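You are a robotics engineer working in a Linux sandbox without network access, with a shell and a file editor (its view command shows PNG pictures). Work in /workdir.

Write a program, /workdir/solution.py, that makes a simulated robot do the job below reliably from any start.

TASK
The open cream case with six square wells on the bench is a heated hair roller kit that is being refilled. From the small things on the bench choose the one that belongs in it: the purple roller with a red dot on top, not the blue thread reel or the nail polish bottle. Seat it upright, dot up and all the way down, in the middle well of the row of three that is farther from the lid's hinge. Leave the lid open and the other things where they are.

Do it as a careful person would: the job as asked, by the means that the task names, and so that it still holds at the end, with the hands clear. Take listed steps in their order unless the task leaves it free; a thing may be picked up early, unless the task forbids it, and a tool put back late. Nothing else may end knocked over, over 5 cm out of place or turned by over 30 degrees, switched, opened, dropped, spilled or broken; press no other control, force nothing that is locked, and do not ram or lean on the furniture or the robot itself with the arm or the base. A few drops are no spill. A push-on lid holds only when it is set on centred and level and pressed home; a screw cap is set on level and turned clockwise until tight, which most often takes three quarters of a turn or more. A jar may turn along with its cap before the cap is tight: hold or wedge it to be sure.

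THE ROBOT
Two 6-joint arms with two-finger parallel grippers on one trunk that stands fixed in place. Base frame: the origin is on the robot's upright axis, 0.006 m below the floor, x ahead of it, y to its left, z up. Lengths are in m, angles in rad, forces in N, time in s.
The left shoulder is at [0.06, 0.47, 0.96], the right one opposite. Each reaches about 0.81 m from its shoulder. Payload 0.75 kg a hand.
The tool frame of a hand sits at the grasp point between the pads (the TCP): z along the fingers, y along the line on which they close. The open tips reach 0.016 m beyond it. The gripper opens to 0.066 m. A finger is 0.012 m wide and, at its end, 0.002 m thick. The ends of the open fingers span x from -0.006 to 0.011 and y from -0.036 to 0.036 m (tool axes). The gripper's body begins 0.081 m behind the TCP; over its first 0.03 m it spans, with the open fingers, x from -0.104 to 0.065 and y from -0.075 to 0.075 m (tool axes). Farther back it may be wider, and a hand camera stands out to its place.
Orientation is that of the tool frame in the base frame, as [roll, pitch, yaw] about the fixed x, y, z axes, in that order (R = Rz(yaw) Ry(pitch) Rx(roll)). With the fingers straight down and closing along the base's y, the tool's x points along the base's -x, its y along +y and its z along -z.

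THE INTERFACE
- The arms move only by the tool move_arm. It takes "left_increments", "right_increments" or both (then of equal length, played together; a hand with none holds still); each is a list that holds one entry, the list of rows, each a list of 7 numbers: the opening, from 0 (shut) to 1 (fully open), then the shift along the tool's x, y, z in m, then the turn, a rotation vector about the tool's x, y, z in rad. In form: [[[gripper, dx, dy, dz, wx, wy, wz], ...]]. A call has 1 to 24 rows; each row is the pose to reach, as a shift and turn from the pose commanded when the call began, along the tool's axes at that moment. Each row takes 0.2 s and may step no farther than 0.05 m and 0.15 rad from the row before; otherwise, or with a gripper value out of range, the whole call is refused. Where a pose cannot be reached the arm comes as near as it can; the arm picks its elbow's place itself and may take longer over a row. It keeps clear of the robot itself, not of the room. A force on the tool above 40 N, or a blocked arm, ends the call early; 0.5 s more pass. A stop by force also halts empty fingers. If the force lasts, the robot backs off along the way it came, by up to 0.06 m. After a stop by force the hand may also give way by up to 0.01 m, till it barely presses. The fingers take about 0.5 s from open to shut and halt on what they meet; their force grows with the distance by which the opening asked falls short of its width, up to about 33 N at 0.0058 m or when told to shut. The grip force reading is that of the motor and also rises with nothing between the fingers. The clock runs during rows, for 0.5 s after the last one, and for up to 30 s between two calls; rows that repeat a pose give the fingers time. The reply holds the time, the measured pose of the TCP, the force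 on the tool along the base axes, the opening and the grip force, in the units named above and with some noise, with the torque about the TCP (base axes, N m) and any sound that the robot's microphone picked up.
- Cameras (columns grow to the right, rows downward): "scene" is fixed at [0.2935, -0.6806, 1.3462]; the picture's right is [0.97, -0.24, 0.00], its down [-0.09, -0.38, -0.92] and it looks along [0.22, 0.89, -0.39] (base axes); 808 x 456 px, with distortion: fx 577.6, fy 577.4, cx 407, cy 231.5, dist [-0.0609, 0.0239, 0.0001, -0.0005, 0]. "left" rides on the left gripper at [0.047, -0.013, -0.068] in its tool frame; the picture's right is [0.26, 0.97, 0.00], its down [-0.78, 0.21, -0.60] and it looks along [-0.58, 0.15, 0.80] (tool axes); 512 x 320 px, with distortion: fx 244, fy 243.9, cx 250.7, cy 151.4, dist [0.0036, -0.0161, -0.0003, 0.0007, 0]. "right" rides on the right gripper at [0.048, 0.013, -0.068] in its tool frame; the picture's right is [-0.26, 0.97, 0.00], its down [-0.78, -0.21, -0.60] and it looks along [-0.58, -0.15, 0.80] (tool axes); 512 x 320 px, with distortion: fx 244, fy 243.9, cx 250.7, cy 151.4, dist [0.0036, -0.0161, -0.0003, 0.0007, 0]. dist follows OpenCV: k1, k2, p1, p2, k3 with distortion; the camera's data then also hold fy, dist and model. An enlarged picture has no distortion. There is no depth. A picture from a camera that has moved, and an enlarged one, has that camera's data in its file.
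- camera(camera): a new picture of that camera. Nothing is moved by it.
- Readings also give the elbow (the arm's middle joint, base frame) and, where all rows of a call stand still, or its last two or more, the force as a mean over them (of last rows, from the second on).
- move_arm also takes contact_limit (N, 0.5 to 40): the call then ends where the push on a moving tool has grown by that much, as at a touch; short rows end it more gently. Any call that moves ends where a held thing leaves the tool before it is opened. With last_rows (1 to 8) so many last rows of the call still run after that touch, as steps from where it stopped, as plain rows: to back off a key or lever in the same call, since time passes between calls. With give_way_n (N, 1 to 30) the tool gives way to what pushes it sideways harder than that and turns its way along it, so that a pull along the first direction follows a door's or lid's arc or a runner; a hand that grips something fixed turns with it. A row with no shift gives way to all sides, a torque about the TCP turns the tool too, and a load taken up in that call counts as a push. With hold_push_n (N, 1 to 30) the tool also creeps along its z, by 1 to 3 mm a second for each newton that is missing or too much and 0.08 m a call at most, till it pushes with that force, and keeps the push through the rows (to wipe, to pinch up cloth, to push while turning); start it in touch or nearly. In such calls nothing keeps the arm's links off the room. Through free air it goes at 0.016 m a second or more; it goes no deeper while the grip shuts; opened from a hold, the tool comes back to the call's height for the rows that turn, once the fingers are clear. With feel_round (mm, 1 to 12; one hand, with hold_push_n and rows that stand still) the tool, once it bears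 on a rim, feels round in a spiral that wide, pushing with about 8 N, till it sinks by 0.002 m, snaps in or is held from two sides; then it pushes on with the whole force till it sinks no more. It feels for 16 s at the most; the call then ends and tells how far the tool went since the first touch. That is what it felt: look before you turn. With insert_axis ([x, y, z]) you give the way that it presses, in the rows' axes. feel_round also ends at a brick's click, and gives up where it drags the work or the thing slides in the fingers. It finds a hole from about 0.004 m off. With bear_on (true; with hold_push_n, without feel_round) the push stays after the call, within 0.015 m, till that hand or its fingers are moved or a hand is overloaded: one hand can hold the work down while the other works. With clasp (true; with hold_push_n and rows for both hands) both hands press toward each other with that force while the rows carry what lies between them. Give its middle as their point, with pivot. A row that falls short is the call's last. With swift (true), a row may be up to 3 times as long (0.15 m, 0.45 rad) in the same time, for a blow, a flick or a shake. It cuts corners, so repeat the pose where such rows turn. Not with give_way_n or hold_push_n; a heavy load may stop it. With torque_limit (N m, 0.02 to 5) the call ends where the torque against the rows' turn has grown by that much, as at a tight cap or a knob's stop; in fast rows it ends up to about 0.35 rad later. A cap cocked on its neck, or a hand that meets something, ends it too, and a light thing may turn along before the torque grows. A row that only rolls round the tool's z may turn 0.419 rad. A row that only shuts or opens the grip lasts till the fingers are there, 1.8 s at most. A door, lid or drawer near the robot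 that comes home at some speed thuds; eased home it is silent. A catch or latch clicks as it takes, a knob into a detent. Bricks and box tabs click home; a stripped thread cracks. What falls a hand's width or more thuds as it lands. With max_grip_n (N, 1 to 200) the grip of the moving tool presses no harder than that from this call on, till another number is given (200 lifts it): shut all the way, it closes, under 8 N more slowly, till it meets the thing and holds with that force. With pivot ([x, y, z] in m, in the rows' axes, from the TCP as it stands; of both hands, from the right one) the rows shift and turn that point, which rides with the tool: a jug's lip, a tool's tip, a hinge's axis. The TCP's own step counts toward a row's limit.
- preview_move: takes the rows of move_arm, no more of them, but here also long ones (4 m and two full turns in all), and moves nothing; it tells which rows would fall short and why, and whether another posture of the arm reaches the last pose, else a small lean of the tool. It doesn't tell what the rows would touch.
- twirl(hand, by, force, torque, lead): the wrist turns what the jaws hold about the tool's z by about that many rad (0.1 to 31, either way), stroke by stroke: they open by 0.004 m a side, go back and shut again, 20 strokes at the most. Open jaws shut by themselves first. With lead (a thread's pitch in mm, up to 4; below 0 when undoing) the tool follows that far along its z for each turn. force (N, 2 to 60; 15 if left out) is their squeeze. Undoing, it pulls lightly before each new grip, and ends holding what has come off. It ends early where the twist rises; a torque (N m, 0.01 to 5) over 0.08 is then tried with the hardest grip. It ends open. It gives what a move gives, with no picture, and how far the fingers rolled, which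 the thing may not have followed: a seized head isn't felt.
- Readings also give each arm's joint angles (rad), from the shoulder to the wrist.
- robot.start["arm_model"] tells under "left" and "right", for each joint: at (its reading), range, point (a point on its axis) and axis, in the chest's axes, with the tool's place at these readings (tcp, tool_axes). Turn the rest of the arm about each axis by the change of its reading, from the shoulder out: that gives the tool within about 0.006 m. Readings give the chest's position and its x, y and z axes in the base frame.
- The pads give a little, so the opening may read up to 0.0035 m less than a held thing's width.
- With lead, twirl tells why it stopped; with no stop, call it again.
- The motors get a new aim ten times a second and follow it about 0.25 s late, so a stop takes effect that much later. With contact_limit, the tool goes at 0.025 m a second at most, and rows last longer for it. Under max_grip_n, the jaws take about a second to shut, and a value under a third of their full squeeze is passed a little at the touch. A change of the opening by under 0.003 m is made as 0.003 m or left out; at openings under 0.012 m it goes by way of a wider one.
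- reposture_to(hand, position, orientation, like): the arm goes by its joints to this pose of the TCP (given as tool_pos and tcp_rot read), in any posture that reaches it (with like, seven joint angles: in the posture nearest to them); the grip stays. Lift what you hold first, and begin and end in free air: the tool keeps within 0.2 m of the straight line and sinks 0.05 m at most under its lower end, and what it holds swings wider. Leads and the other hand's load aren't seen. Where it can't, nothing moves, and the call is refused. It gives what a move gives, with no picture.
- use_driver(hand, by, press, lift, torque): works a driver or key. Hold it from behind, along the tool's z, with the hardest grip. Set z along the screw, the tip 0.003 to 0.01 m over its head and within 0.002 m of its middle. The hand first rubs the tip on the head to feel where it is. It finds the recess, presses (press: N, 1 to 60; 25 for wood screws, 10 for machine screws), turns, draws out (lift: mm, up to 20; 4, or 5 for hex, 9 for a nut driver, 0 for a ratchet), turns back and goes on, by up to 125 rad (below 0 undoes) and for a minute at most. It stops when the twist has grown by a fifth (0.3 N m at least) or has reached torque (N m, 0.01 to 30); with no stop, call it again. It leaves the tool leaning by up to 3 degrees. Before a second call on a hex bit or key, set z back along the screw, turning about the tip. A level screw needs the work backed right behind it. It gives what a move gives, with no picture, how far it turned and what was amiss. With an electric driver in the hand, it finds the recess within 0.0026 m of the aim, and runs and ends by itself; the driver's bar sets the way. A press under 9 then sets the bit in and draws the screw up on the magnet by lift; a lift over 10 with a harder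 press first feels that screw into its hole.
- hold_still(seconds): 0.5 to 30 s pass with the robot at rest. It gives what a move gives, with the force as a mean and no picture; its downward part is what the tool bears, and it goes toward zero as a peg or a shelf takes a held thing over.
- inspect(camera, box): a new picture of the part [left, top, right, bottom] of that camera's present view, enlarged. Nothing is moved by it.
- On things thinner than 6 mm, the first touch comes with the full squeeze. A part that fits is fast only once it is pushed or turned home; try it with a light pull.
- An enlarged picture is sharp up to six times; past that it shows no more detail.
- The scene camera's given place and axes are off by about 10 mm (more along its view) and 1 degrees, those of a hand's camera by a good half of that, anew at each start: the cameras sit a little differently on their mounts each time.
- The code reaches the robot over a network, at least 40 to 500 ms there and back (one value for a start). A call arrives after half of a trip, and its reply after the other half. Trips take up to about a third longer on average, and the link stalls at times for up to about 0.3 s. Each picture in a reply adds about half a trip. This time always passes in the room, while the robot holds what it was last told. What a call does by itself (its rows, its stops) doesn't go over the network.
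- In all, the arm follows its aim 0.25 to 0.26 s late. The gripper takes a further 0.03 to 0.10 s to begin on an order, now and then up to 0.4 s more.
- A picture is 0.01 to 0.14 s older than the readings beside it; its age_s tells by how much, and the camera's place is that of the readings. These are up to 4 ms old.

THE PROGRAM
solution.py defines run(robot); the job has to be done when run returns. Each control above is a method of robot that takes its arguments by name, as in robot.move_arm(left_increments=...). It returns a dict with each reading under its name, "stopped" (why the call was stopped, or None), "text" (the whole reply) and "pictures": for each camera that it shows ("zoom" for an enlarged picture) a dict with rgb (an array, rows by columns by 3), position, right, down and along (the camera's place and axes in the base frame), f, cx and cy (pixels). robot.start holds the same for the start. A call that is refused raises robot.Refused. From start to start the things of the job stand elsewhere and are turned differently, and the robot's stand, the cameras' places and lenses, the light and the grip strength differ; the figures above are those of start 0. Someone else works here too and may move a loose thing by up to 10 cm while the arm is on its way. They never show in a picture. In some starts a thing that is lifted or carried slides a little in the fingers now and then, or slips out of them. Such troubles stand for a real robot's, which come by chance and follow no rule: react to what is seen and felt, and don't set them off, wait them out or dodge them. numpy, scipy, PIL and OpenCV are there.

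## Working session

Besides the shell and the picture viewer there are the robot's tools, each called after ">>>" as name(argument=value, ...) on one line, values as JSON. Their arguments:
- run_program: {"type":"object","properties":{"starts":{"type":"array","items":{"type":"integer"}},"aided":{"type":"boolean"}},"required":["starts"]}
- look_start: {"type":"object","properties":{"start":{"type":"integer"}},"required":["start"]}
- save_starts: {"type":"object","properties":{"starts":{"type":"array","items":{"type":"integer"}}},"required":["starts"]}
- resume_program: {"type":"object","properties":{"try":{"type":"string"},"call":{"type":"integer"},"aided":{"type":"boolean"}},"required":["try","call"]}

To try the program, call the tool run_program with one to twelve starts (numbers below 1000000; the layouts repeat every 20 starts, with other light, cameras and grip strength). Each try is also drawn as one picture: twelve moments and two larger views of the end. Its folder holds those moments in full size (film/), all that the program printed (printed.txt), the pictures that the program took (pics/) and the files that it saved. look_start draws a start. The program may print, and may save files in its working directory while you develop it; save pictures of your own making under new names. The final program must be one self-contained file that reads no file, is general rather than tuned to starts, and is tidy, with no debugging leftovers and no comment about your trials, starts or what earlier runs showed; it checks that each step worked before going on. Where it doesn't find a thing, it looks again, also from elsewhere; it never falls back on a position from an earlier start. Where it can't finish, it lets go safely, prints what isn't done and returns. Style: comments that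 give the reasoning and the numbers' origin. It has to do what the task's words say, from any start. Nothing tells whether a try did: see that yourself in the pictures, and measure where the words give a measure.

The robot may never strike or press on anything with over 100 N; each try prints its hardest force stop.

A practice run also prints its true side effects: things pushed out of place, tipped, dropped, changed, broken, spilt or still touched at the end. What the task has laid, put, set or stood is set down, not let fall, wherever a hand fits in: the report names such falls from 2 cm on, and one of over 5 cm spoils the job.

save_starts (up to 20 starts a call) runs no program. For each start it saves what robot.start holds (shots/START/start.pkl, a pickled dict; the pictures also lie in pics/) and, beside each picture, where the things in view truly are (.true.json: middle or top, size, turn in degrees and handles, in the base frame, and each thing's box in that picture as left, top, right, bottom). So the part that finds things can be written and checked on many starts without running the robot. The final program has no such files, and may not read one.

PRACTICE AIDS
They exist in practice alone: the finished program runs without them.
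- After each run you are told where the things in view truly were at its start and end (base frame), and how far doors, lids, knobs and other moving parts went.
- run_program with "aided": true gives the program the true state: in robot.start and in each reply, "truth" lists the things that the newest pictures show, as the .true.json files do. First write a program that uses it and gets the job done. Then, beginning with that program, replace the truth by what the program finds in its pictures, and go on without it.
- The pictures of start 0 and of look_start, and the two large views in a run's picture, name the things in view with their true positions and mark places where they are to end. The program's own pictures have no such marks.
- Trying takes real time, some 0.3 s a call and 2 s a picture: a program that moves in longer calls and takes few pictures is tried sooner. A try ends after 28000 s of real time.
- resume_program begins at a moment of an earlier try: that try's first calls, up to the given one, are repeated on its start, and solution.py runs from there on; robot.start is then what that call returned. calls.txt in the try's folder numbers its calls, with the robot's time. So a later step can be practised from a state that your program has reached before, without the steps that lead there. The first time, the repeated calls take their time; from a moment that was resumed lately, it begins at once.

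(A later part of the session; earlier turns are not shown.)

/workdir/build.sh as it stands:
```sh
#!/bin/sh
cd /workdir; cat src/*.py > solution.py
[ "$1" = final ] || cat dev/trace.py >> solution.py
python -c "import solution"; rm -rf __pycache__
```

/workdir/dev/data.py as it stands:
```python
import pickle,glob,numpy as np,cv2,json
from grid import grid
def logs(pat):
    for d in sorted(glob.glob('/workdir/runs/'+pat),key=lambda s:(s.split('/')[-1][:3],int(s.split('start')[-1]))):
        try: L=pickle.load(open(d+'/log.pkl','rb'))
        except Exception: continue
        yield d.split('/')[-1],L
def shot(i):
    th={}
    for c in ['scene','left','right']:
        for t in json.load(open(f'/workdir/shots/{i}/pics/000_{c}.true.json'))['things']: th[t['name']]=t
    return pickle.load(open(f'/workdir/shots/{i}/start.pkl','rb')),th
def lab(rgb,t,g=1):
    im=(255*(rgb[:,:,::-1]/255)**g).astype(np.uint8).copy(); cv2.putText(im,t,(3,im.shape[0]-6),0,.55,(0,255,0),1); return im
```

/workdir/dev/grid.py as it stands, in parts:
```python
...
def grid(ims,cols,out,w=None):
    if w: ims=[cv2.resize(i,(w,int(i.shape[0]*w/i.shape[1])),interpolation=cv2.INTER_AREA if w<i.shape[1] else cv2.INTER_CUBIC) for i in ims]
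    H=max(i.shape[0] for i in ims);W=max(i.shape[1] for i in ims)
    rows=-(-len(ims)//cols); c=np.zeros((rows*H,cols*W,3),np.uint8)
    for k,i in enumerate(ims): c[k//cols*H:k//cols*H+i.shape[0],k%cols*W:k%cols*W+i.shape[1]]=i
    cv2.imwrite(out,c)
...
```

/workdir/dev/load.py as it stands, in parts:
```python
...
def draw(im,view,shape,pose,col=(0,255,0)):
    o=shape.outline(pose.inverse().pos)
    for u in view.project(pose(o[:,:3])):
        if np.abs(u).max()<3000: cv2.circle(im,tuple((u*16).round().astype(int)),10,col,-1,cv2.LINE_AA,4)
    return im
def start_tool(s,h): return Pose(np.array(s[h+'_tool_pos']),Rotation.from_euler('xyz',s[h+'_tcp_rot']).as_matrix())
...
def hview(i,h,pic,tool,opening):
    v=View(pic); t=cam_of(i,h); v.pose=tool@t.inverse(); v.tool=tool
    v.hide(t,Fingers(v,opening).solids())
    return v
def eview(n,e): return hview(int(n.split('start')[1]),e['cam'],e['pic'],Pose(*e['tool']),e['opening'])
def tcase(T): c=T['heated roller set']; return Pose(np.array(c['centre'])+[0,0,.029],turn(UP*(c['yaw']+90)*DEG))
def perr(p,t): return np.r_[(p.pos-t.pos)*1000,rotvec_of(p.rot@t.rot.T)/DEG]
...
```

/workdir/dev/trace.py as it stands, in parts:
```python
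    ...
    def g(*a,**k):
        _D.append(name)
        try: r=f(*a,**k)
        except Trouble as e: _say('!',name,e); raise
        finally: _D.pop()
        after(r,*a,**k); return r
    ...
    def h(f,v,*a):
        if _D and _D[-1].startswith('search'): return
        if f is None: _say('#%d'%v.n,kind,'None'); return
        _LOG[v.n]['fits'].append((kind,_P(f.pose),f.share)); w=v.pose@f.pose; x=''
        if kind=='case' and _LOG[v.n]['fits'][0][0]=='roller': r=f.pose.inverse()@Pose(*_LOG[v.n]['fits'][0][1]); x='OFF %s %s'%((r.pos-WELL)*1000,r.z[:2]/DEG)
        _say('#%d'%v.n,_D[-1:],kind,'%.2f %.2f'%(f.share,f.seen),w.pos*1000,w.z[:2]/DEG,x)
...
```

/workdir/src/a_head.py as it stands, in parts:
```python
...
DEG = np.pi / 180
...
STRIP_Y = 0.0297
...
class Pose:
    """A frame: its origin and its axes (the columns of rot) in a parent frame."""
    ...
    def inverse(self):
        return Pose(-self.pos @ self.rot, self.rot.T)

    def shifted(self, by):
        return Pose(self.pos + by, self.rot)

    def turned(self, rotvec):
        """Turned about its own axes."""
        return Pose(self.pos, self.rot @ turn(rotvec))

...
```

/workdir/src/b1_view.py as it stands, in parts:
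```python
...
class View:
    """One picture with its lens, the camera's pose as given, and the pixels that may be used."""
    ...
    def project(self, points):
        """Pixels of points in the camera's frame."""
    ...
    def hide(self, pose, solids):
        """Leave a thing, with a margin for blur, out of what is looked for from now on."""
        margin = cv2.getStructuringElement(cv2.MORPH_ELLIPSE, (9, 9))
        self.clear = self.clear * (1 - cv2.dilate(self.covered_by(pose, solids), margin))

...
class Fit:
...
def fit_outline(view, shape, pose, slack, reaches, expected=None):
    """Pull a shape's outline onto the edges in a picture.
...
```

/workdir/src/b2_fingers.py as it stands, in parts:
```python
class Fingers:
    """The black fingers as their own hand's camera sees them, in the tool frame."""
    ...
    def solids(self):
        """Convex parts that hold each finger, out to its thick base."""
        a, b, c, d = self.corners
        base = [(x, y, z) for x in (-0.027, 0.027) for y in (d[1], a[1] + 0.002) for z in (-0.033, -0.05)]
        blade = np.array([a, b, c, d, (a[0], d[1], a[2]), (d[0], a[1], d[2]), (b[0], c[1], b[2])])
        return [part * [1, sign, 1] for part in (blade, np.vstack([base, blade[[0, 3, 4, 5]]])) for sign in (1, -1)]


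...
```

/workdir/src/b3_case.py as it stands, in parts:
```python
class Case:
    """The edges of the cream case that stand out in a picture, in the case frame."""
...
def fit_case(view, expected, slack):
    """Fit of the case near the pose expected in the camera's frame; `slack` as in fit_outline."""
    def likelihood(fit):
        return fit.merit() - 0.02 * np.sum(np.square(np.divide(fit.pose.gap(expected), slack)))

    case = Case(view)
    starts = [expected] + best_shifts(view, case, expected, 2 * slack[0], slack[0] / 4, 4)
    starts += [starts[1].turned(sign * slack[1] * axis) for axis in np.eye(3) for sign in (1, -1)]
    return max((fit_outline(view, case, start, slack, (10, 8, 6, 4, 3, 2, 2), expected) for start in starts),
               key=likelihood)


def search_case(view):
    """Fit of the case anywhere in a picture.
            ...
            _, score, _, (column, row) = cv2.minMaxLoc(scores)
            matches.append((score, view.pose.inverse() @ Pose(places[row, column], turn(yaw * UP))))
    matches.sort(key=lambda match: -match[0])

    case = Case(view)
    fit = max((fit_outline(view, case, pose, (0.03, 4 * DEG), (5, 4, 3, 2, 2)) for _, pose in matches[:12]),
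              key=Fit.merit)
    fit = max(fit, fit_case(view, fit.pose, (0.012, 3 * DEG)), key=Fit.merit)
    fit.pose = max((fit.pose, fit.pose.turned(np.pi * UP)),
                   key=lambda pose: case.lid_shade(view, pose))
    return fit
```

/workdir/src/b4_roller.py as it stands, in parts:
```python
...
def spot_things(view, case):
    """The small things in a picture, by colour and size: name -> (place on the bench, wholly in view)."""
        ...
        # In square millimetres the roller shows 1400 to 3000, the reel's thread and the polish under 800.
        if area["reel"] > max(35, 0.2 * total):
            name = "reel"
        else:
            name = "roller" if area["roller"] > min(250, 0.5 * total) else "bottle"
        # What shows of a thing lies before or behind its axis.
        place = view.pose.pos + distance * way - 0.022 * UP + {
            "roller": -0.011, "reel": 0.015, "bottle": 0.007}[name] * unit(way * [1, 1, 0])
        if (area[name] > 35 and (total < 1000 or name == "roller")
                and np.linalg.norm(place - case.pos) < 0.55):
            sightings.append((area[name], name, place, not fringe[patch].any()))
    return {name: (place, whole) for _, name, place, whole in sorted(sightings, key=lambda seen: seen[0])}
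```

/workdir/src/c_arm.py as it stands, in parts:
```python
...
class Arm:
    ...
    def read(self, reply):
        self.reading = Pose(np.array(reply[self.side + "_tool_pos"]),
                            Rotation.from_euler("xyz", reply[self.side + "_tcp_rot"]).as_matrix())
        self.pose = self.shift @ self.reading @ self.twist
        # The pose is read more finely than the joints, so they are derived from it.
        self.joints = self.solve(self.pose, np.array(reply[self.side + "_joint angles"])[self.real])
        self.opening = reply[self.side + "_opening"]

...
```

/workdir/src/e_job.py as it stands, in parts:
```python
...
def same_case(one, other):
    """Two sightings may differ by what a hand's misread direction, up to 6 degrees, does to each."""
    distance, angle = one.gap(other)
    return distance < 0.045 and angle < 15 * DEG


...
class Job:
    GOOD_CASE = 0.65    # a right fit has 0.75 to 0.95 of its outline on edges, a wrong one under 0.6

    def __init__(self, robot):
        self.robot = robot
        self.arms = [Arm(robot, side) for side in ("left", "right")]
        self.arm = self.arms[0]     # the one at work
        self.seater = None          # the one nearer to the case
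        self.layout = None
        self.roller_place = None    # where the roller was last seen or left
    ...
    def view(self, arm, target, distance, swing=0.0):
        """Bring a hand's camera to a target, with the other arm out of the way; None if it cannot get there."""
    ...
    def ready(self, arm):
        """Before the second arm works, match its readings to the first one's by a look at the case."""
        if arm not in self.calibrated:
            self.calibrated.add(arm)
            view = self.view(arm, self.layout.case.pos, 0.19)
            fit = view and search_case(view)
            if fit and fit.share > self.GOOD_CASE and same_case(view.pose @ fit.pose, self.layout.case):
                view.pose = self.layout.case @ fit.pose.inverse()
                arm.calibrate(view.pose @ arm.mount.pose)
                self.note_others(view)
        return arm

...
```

View /workdir/runs/006_start2/film.png

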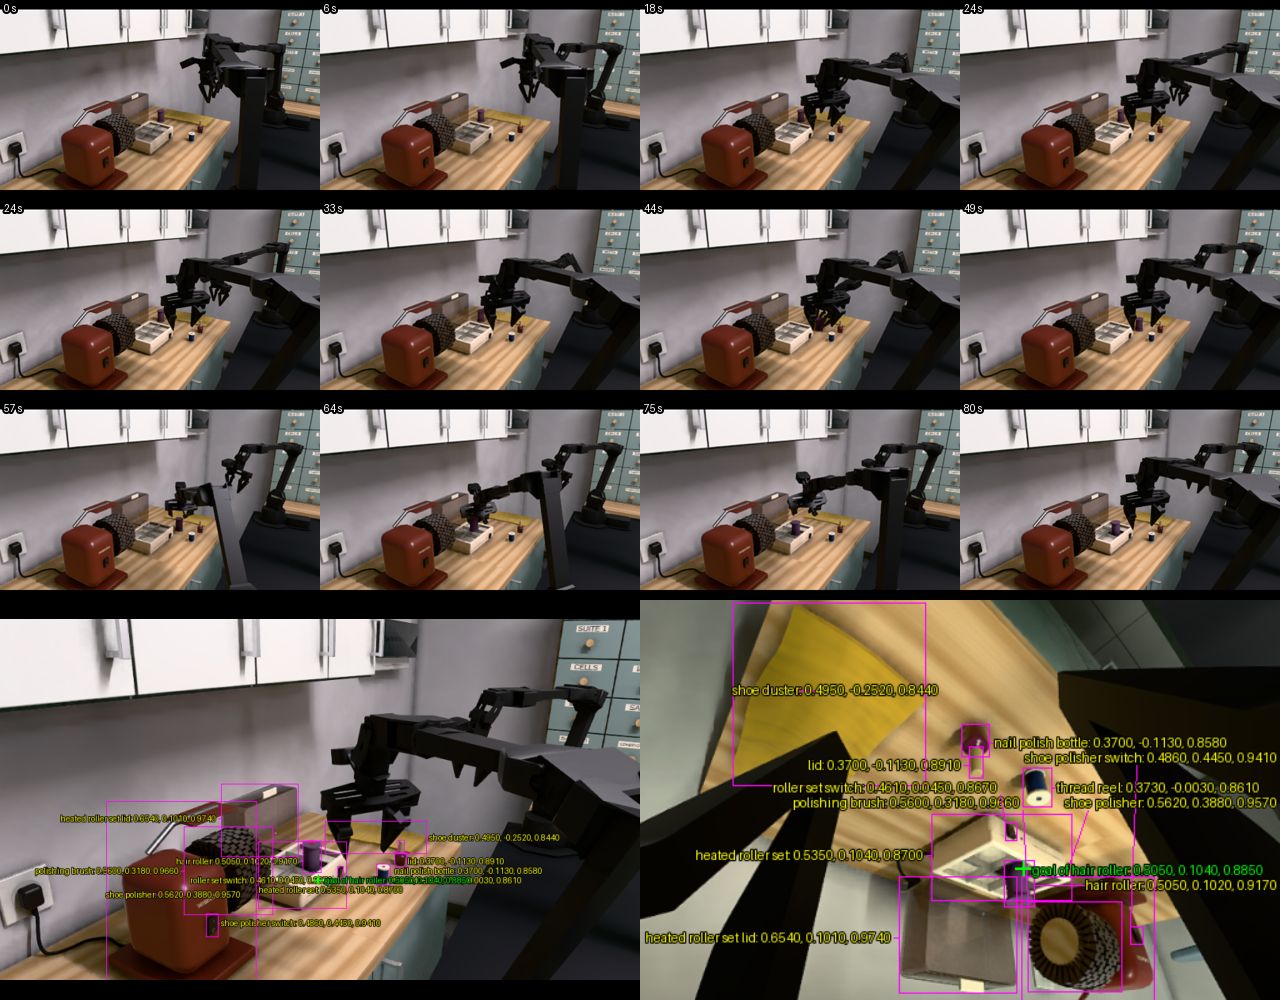

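```bash
cd /workdir && cat >> dev/load.py <<'E'
def lview(e):
    v=View(e['pic']); v.pose=Pose(*e['pose']); v.hide(Pose(*e['mount']),Fingers(v,e['opening']).solids()); return v
def lget(n): return pickle.load(open(glob.glob(f'/workdir/runs/{n}/log.pkl')[0],'rb'))
E
cat > dev/ov.py <<'E'
from load import *
ims=[]
for a in sys.argv[3:]:
    n,ks=a.split(':'); L=lget(n.replace('_','_start'))
    for k in map(int,ks.split(',')):
        e=L[k]; v=lview(e); im=lab(v.rgb,f'{n} #{k} {e["tag"]}',.8)
        for kind,p,s in e['fits']: draw(im,v,(Case if kind=='case' else Roller)(v),Pose(*p),(0,255,255) if kind=='case' else (0,255,0))
        ims.append(im)
grid(ims,int(sys.argv[1]),'a.png',int(sys.argv[2]))
E
cd dev; cat > t7.py <<'E'
from load import *
s,T=shot(10); V=[hview(10,'left',s['pictures']['left'],start_tool(s,'left'),.066),lview(lget('006_start2')[4])]; ims=[]
for v,T in zip(V,(T,shot(2)[1])):
    f=search_case(v); g=fit_case(v,v.pose.inverse()@tcase(T),(.016,4*DEG)); print(f.share,g.share,perr(v.pose@f.pose,tcase(T)),perr(v.pose@g.pose,tcase(T)))
    u=v.project(g.pose.pos).astype(int)
    for h in(f,g): ims.append(draw(lab(v.rgb,''),v,Case(v),h.pose)[u[1]-70:u[1]+60,u[0]-100:u[0]+100])
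grid(ims,4,'a.png',450)
E
python t7.py
```

```text
0.5166196942828191 0.9035855353166515 [ 57.  -20.  -12.3   3.5  -0.7  -5.4] [ 21.  -29.1  21.3   2.8  -5.9  -6.1]
0.5980379526851741 0.9034063515542936 [ 10.2  50.2  -3.7   4.3  -2.9 175. ] [ 2.2 -9.7 -3.5  3.   3.4 -4.3]
```

View /workdir/dev/a.png

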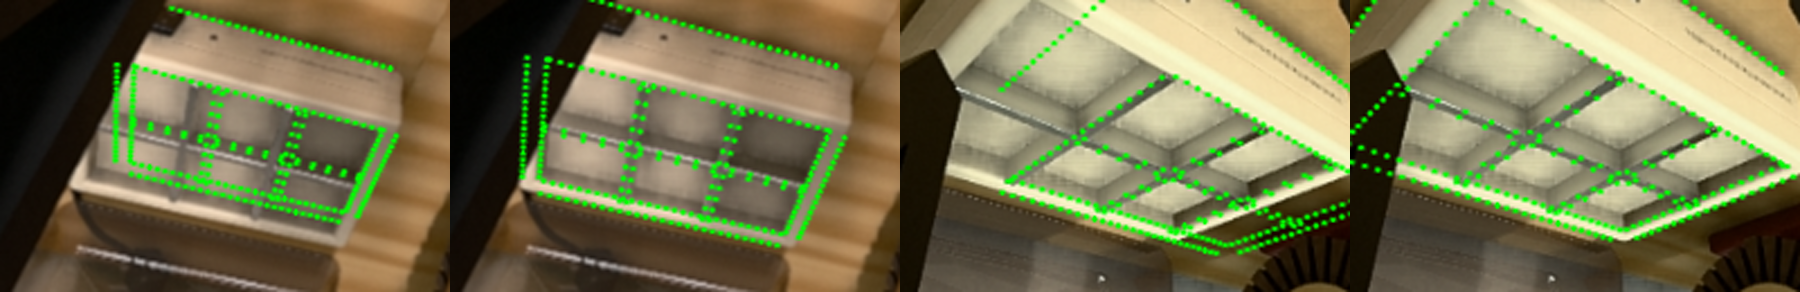

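```bash
cd /workdir && python - <<'E'
p='/workdir/src/b3_case.py'; s=open(p).read()
old=s[s.index("    case = Case(view)\n    fit = max((fit_outline(view, case, pose"):s.index("    fit.pose = max(")]
new='''    def best_of(poses):
        return max((fit_outline(view, case, pose, (0.04, 6 * DEG), (8, 6, 5, 4, 3, 2, 2)) for pose in poses),
                   key=Fit.merit)

    case = Case(view)
    fit = best_of(pose for _, pose in matches[:20])
    for _ in range(2):      # a fit may have caught the wrong edges: try it tipped, nearer or farther, and one well on
        pose = fit.pose
        fit = best_of([pose] + [other for sign in (1, -1) for other in (
            *(pose.turned(sign * 6 * DEG * axis) for axis in np.eye(3)),
            *(pose.shifted(sign * share * pose.pos) for share in (0.06, 0.14)),
            *(pose.shifted(sign * by * pose.rot[:, axis]) for axis in (0, 1) for by in (0.015, 2 * STRIP_Y)))])
'''
s=s.replace(old,new); open(p,'w').write(s)
p='/workdir/src/e_job.py'; s=open(p).read()
s=s.replace("distance < 0.045 and","distance < 0.06 and")
s=s.replace("""            fit = view and search_case(view)
            if fit and fit.share > self.GOOD_CASE and same_case(view.pose @ fit.pose, self.layout.case):""","""            fit = view and fit_case(view, view.pose.inverse() @ self.layout.case, (0.02, 5 * DEG))
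            if fit and fit.share > self.GOOD_CASE:""").replace("GOOD_CASE = 0.65 ","GOOD_CASE = 0.68 ")
open(p,'w').write(s)
p='/workdir/src/b4_roller.py'; s=open(p).read()
s=s.replace("""        if (area[name] > 35 and (total < 1000 or name == "roller")
                and np.linalg.norm(place - case.pos) < 0.55):
            sightings.append((area[name], name, place, not fringe[patch].any()))
""","""        if area[name] < 35 or total > (9000 if name == "roller" else 1000) or np.linalg.norm(place - case.pos) > 0.55:
            continue
        # Things on the bench have warm, light colours round them; those in the room behind it mostly not.
        around = (cv2.dilate(patch.astype(np.uint8), np.ones((19, 19))) > patch) & (view.clear > 0)
        if np.median((red - blue)[around]) > 0.2 and np.median(green[around]) > np.median(green[patch]) + 0.3:
            sightings.append((area[name], name, place, not fringe[patch].any()))
""").replace("if np.median((red - blue)[around]) > 0.2 and np.median(green[around]) > np.median(green[patch]) + 0.3:","warm, light = np.median((red - blue)[around]), np.median(green[around]) - np.median(green[patch])\n        if name == \"roller\" or (warm > 0.2 and light > 0.3):"); open(p,'w').write(s)
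E
cd dev; python t7.py & cat > t8.py <<'E'
from load import *
N={'roller':'hair roller','reel':'thread reel','bottle':'nail polish bottle'}
def go(v,T):
    r=spot_things(v,tcase(T)); return '|'.join(('%d%s'%(np.linalg.norm((r[n][0]-T[N[n]]['centre'])[:2])*1000,'' if r[n][1] else '?') if n in r else '-') for n in N)
print(*[go(View(shot(i)[0]['pictures']['scene']),shot(i)[1]) for i in range(20)])
print(*[go(eview(n,e),e['truth']) for n,L in logs('005*') for e in L if e['tag'] in('look','survey')])
E
python t8.py; wait; cd ..; ./build.sh
```

```text
15|20|22 16|13|14 90|53|64 16|11|- 23|18|20 6|11|12 16|3|6 20|20|17 44|38|40 38|37|34 36|40|38 13|11|11 11|11|9 53|14|29 37|24|40 15|9|8 18|15|18 18|5|4 16|7|24 7|4|4
-|1?|- 7|-|4 -|-|50? 11|-|10 5?|9|15? 6|-|- 4|3|- 32?|4|- 3|6|5 12|5|- 3|2|- 6|-|- 7|6|8 16?|21|- 13|10|- -|24|- 2|13?|- 7|15|- 53?|7|- 9|4|- 7|5|8? -|-|190? 10|-|2 -|12|- 6|-|2? 3|7|13? 22|18?|- 11|-|- -|9|17? 9|-|4 4|1|12?
0.8905111459585336 0.9035855353166515 [ 21.4 -29.1  20.8   2.7  -6.2  -6.4] [ 21.  -29.1  21.3   2.8  -5.9  -6.1]
0.9058139704856552 0.9034063515542936 [ 2.6 -9.7 -3.8  3.2  3.3 -4.1] [ 2.2 -9.7 -3.5  3.   3.4 -4.3]
```

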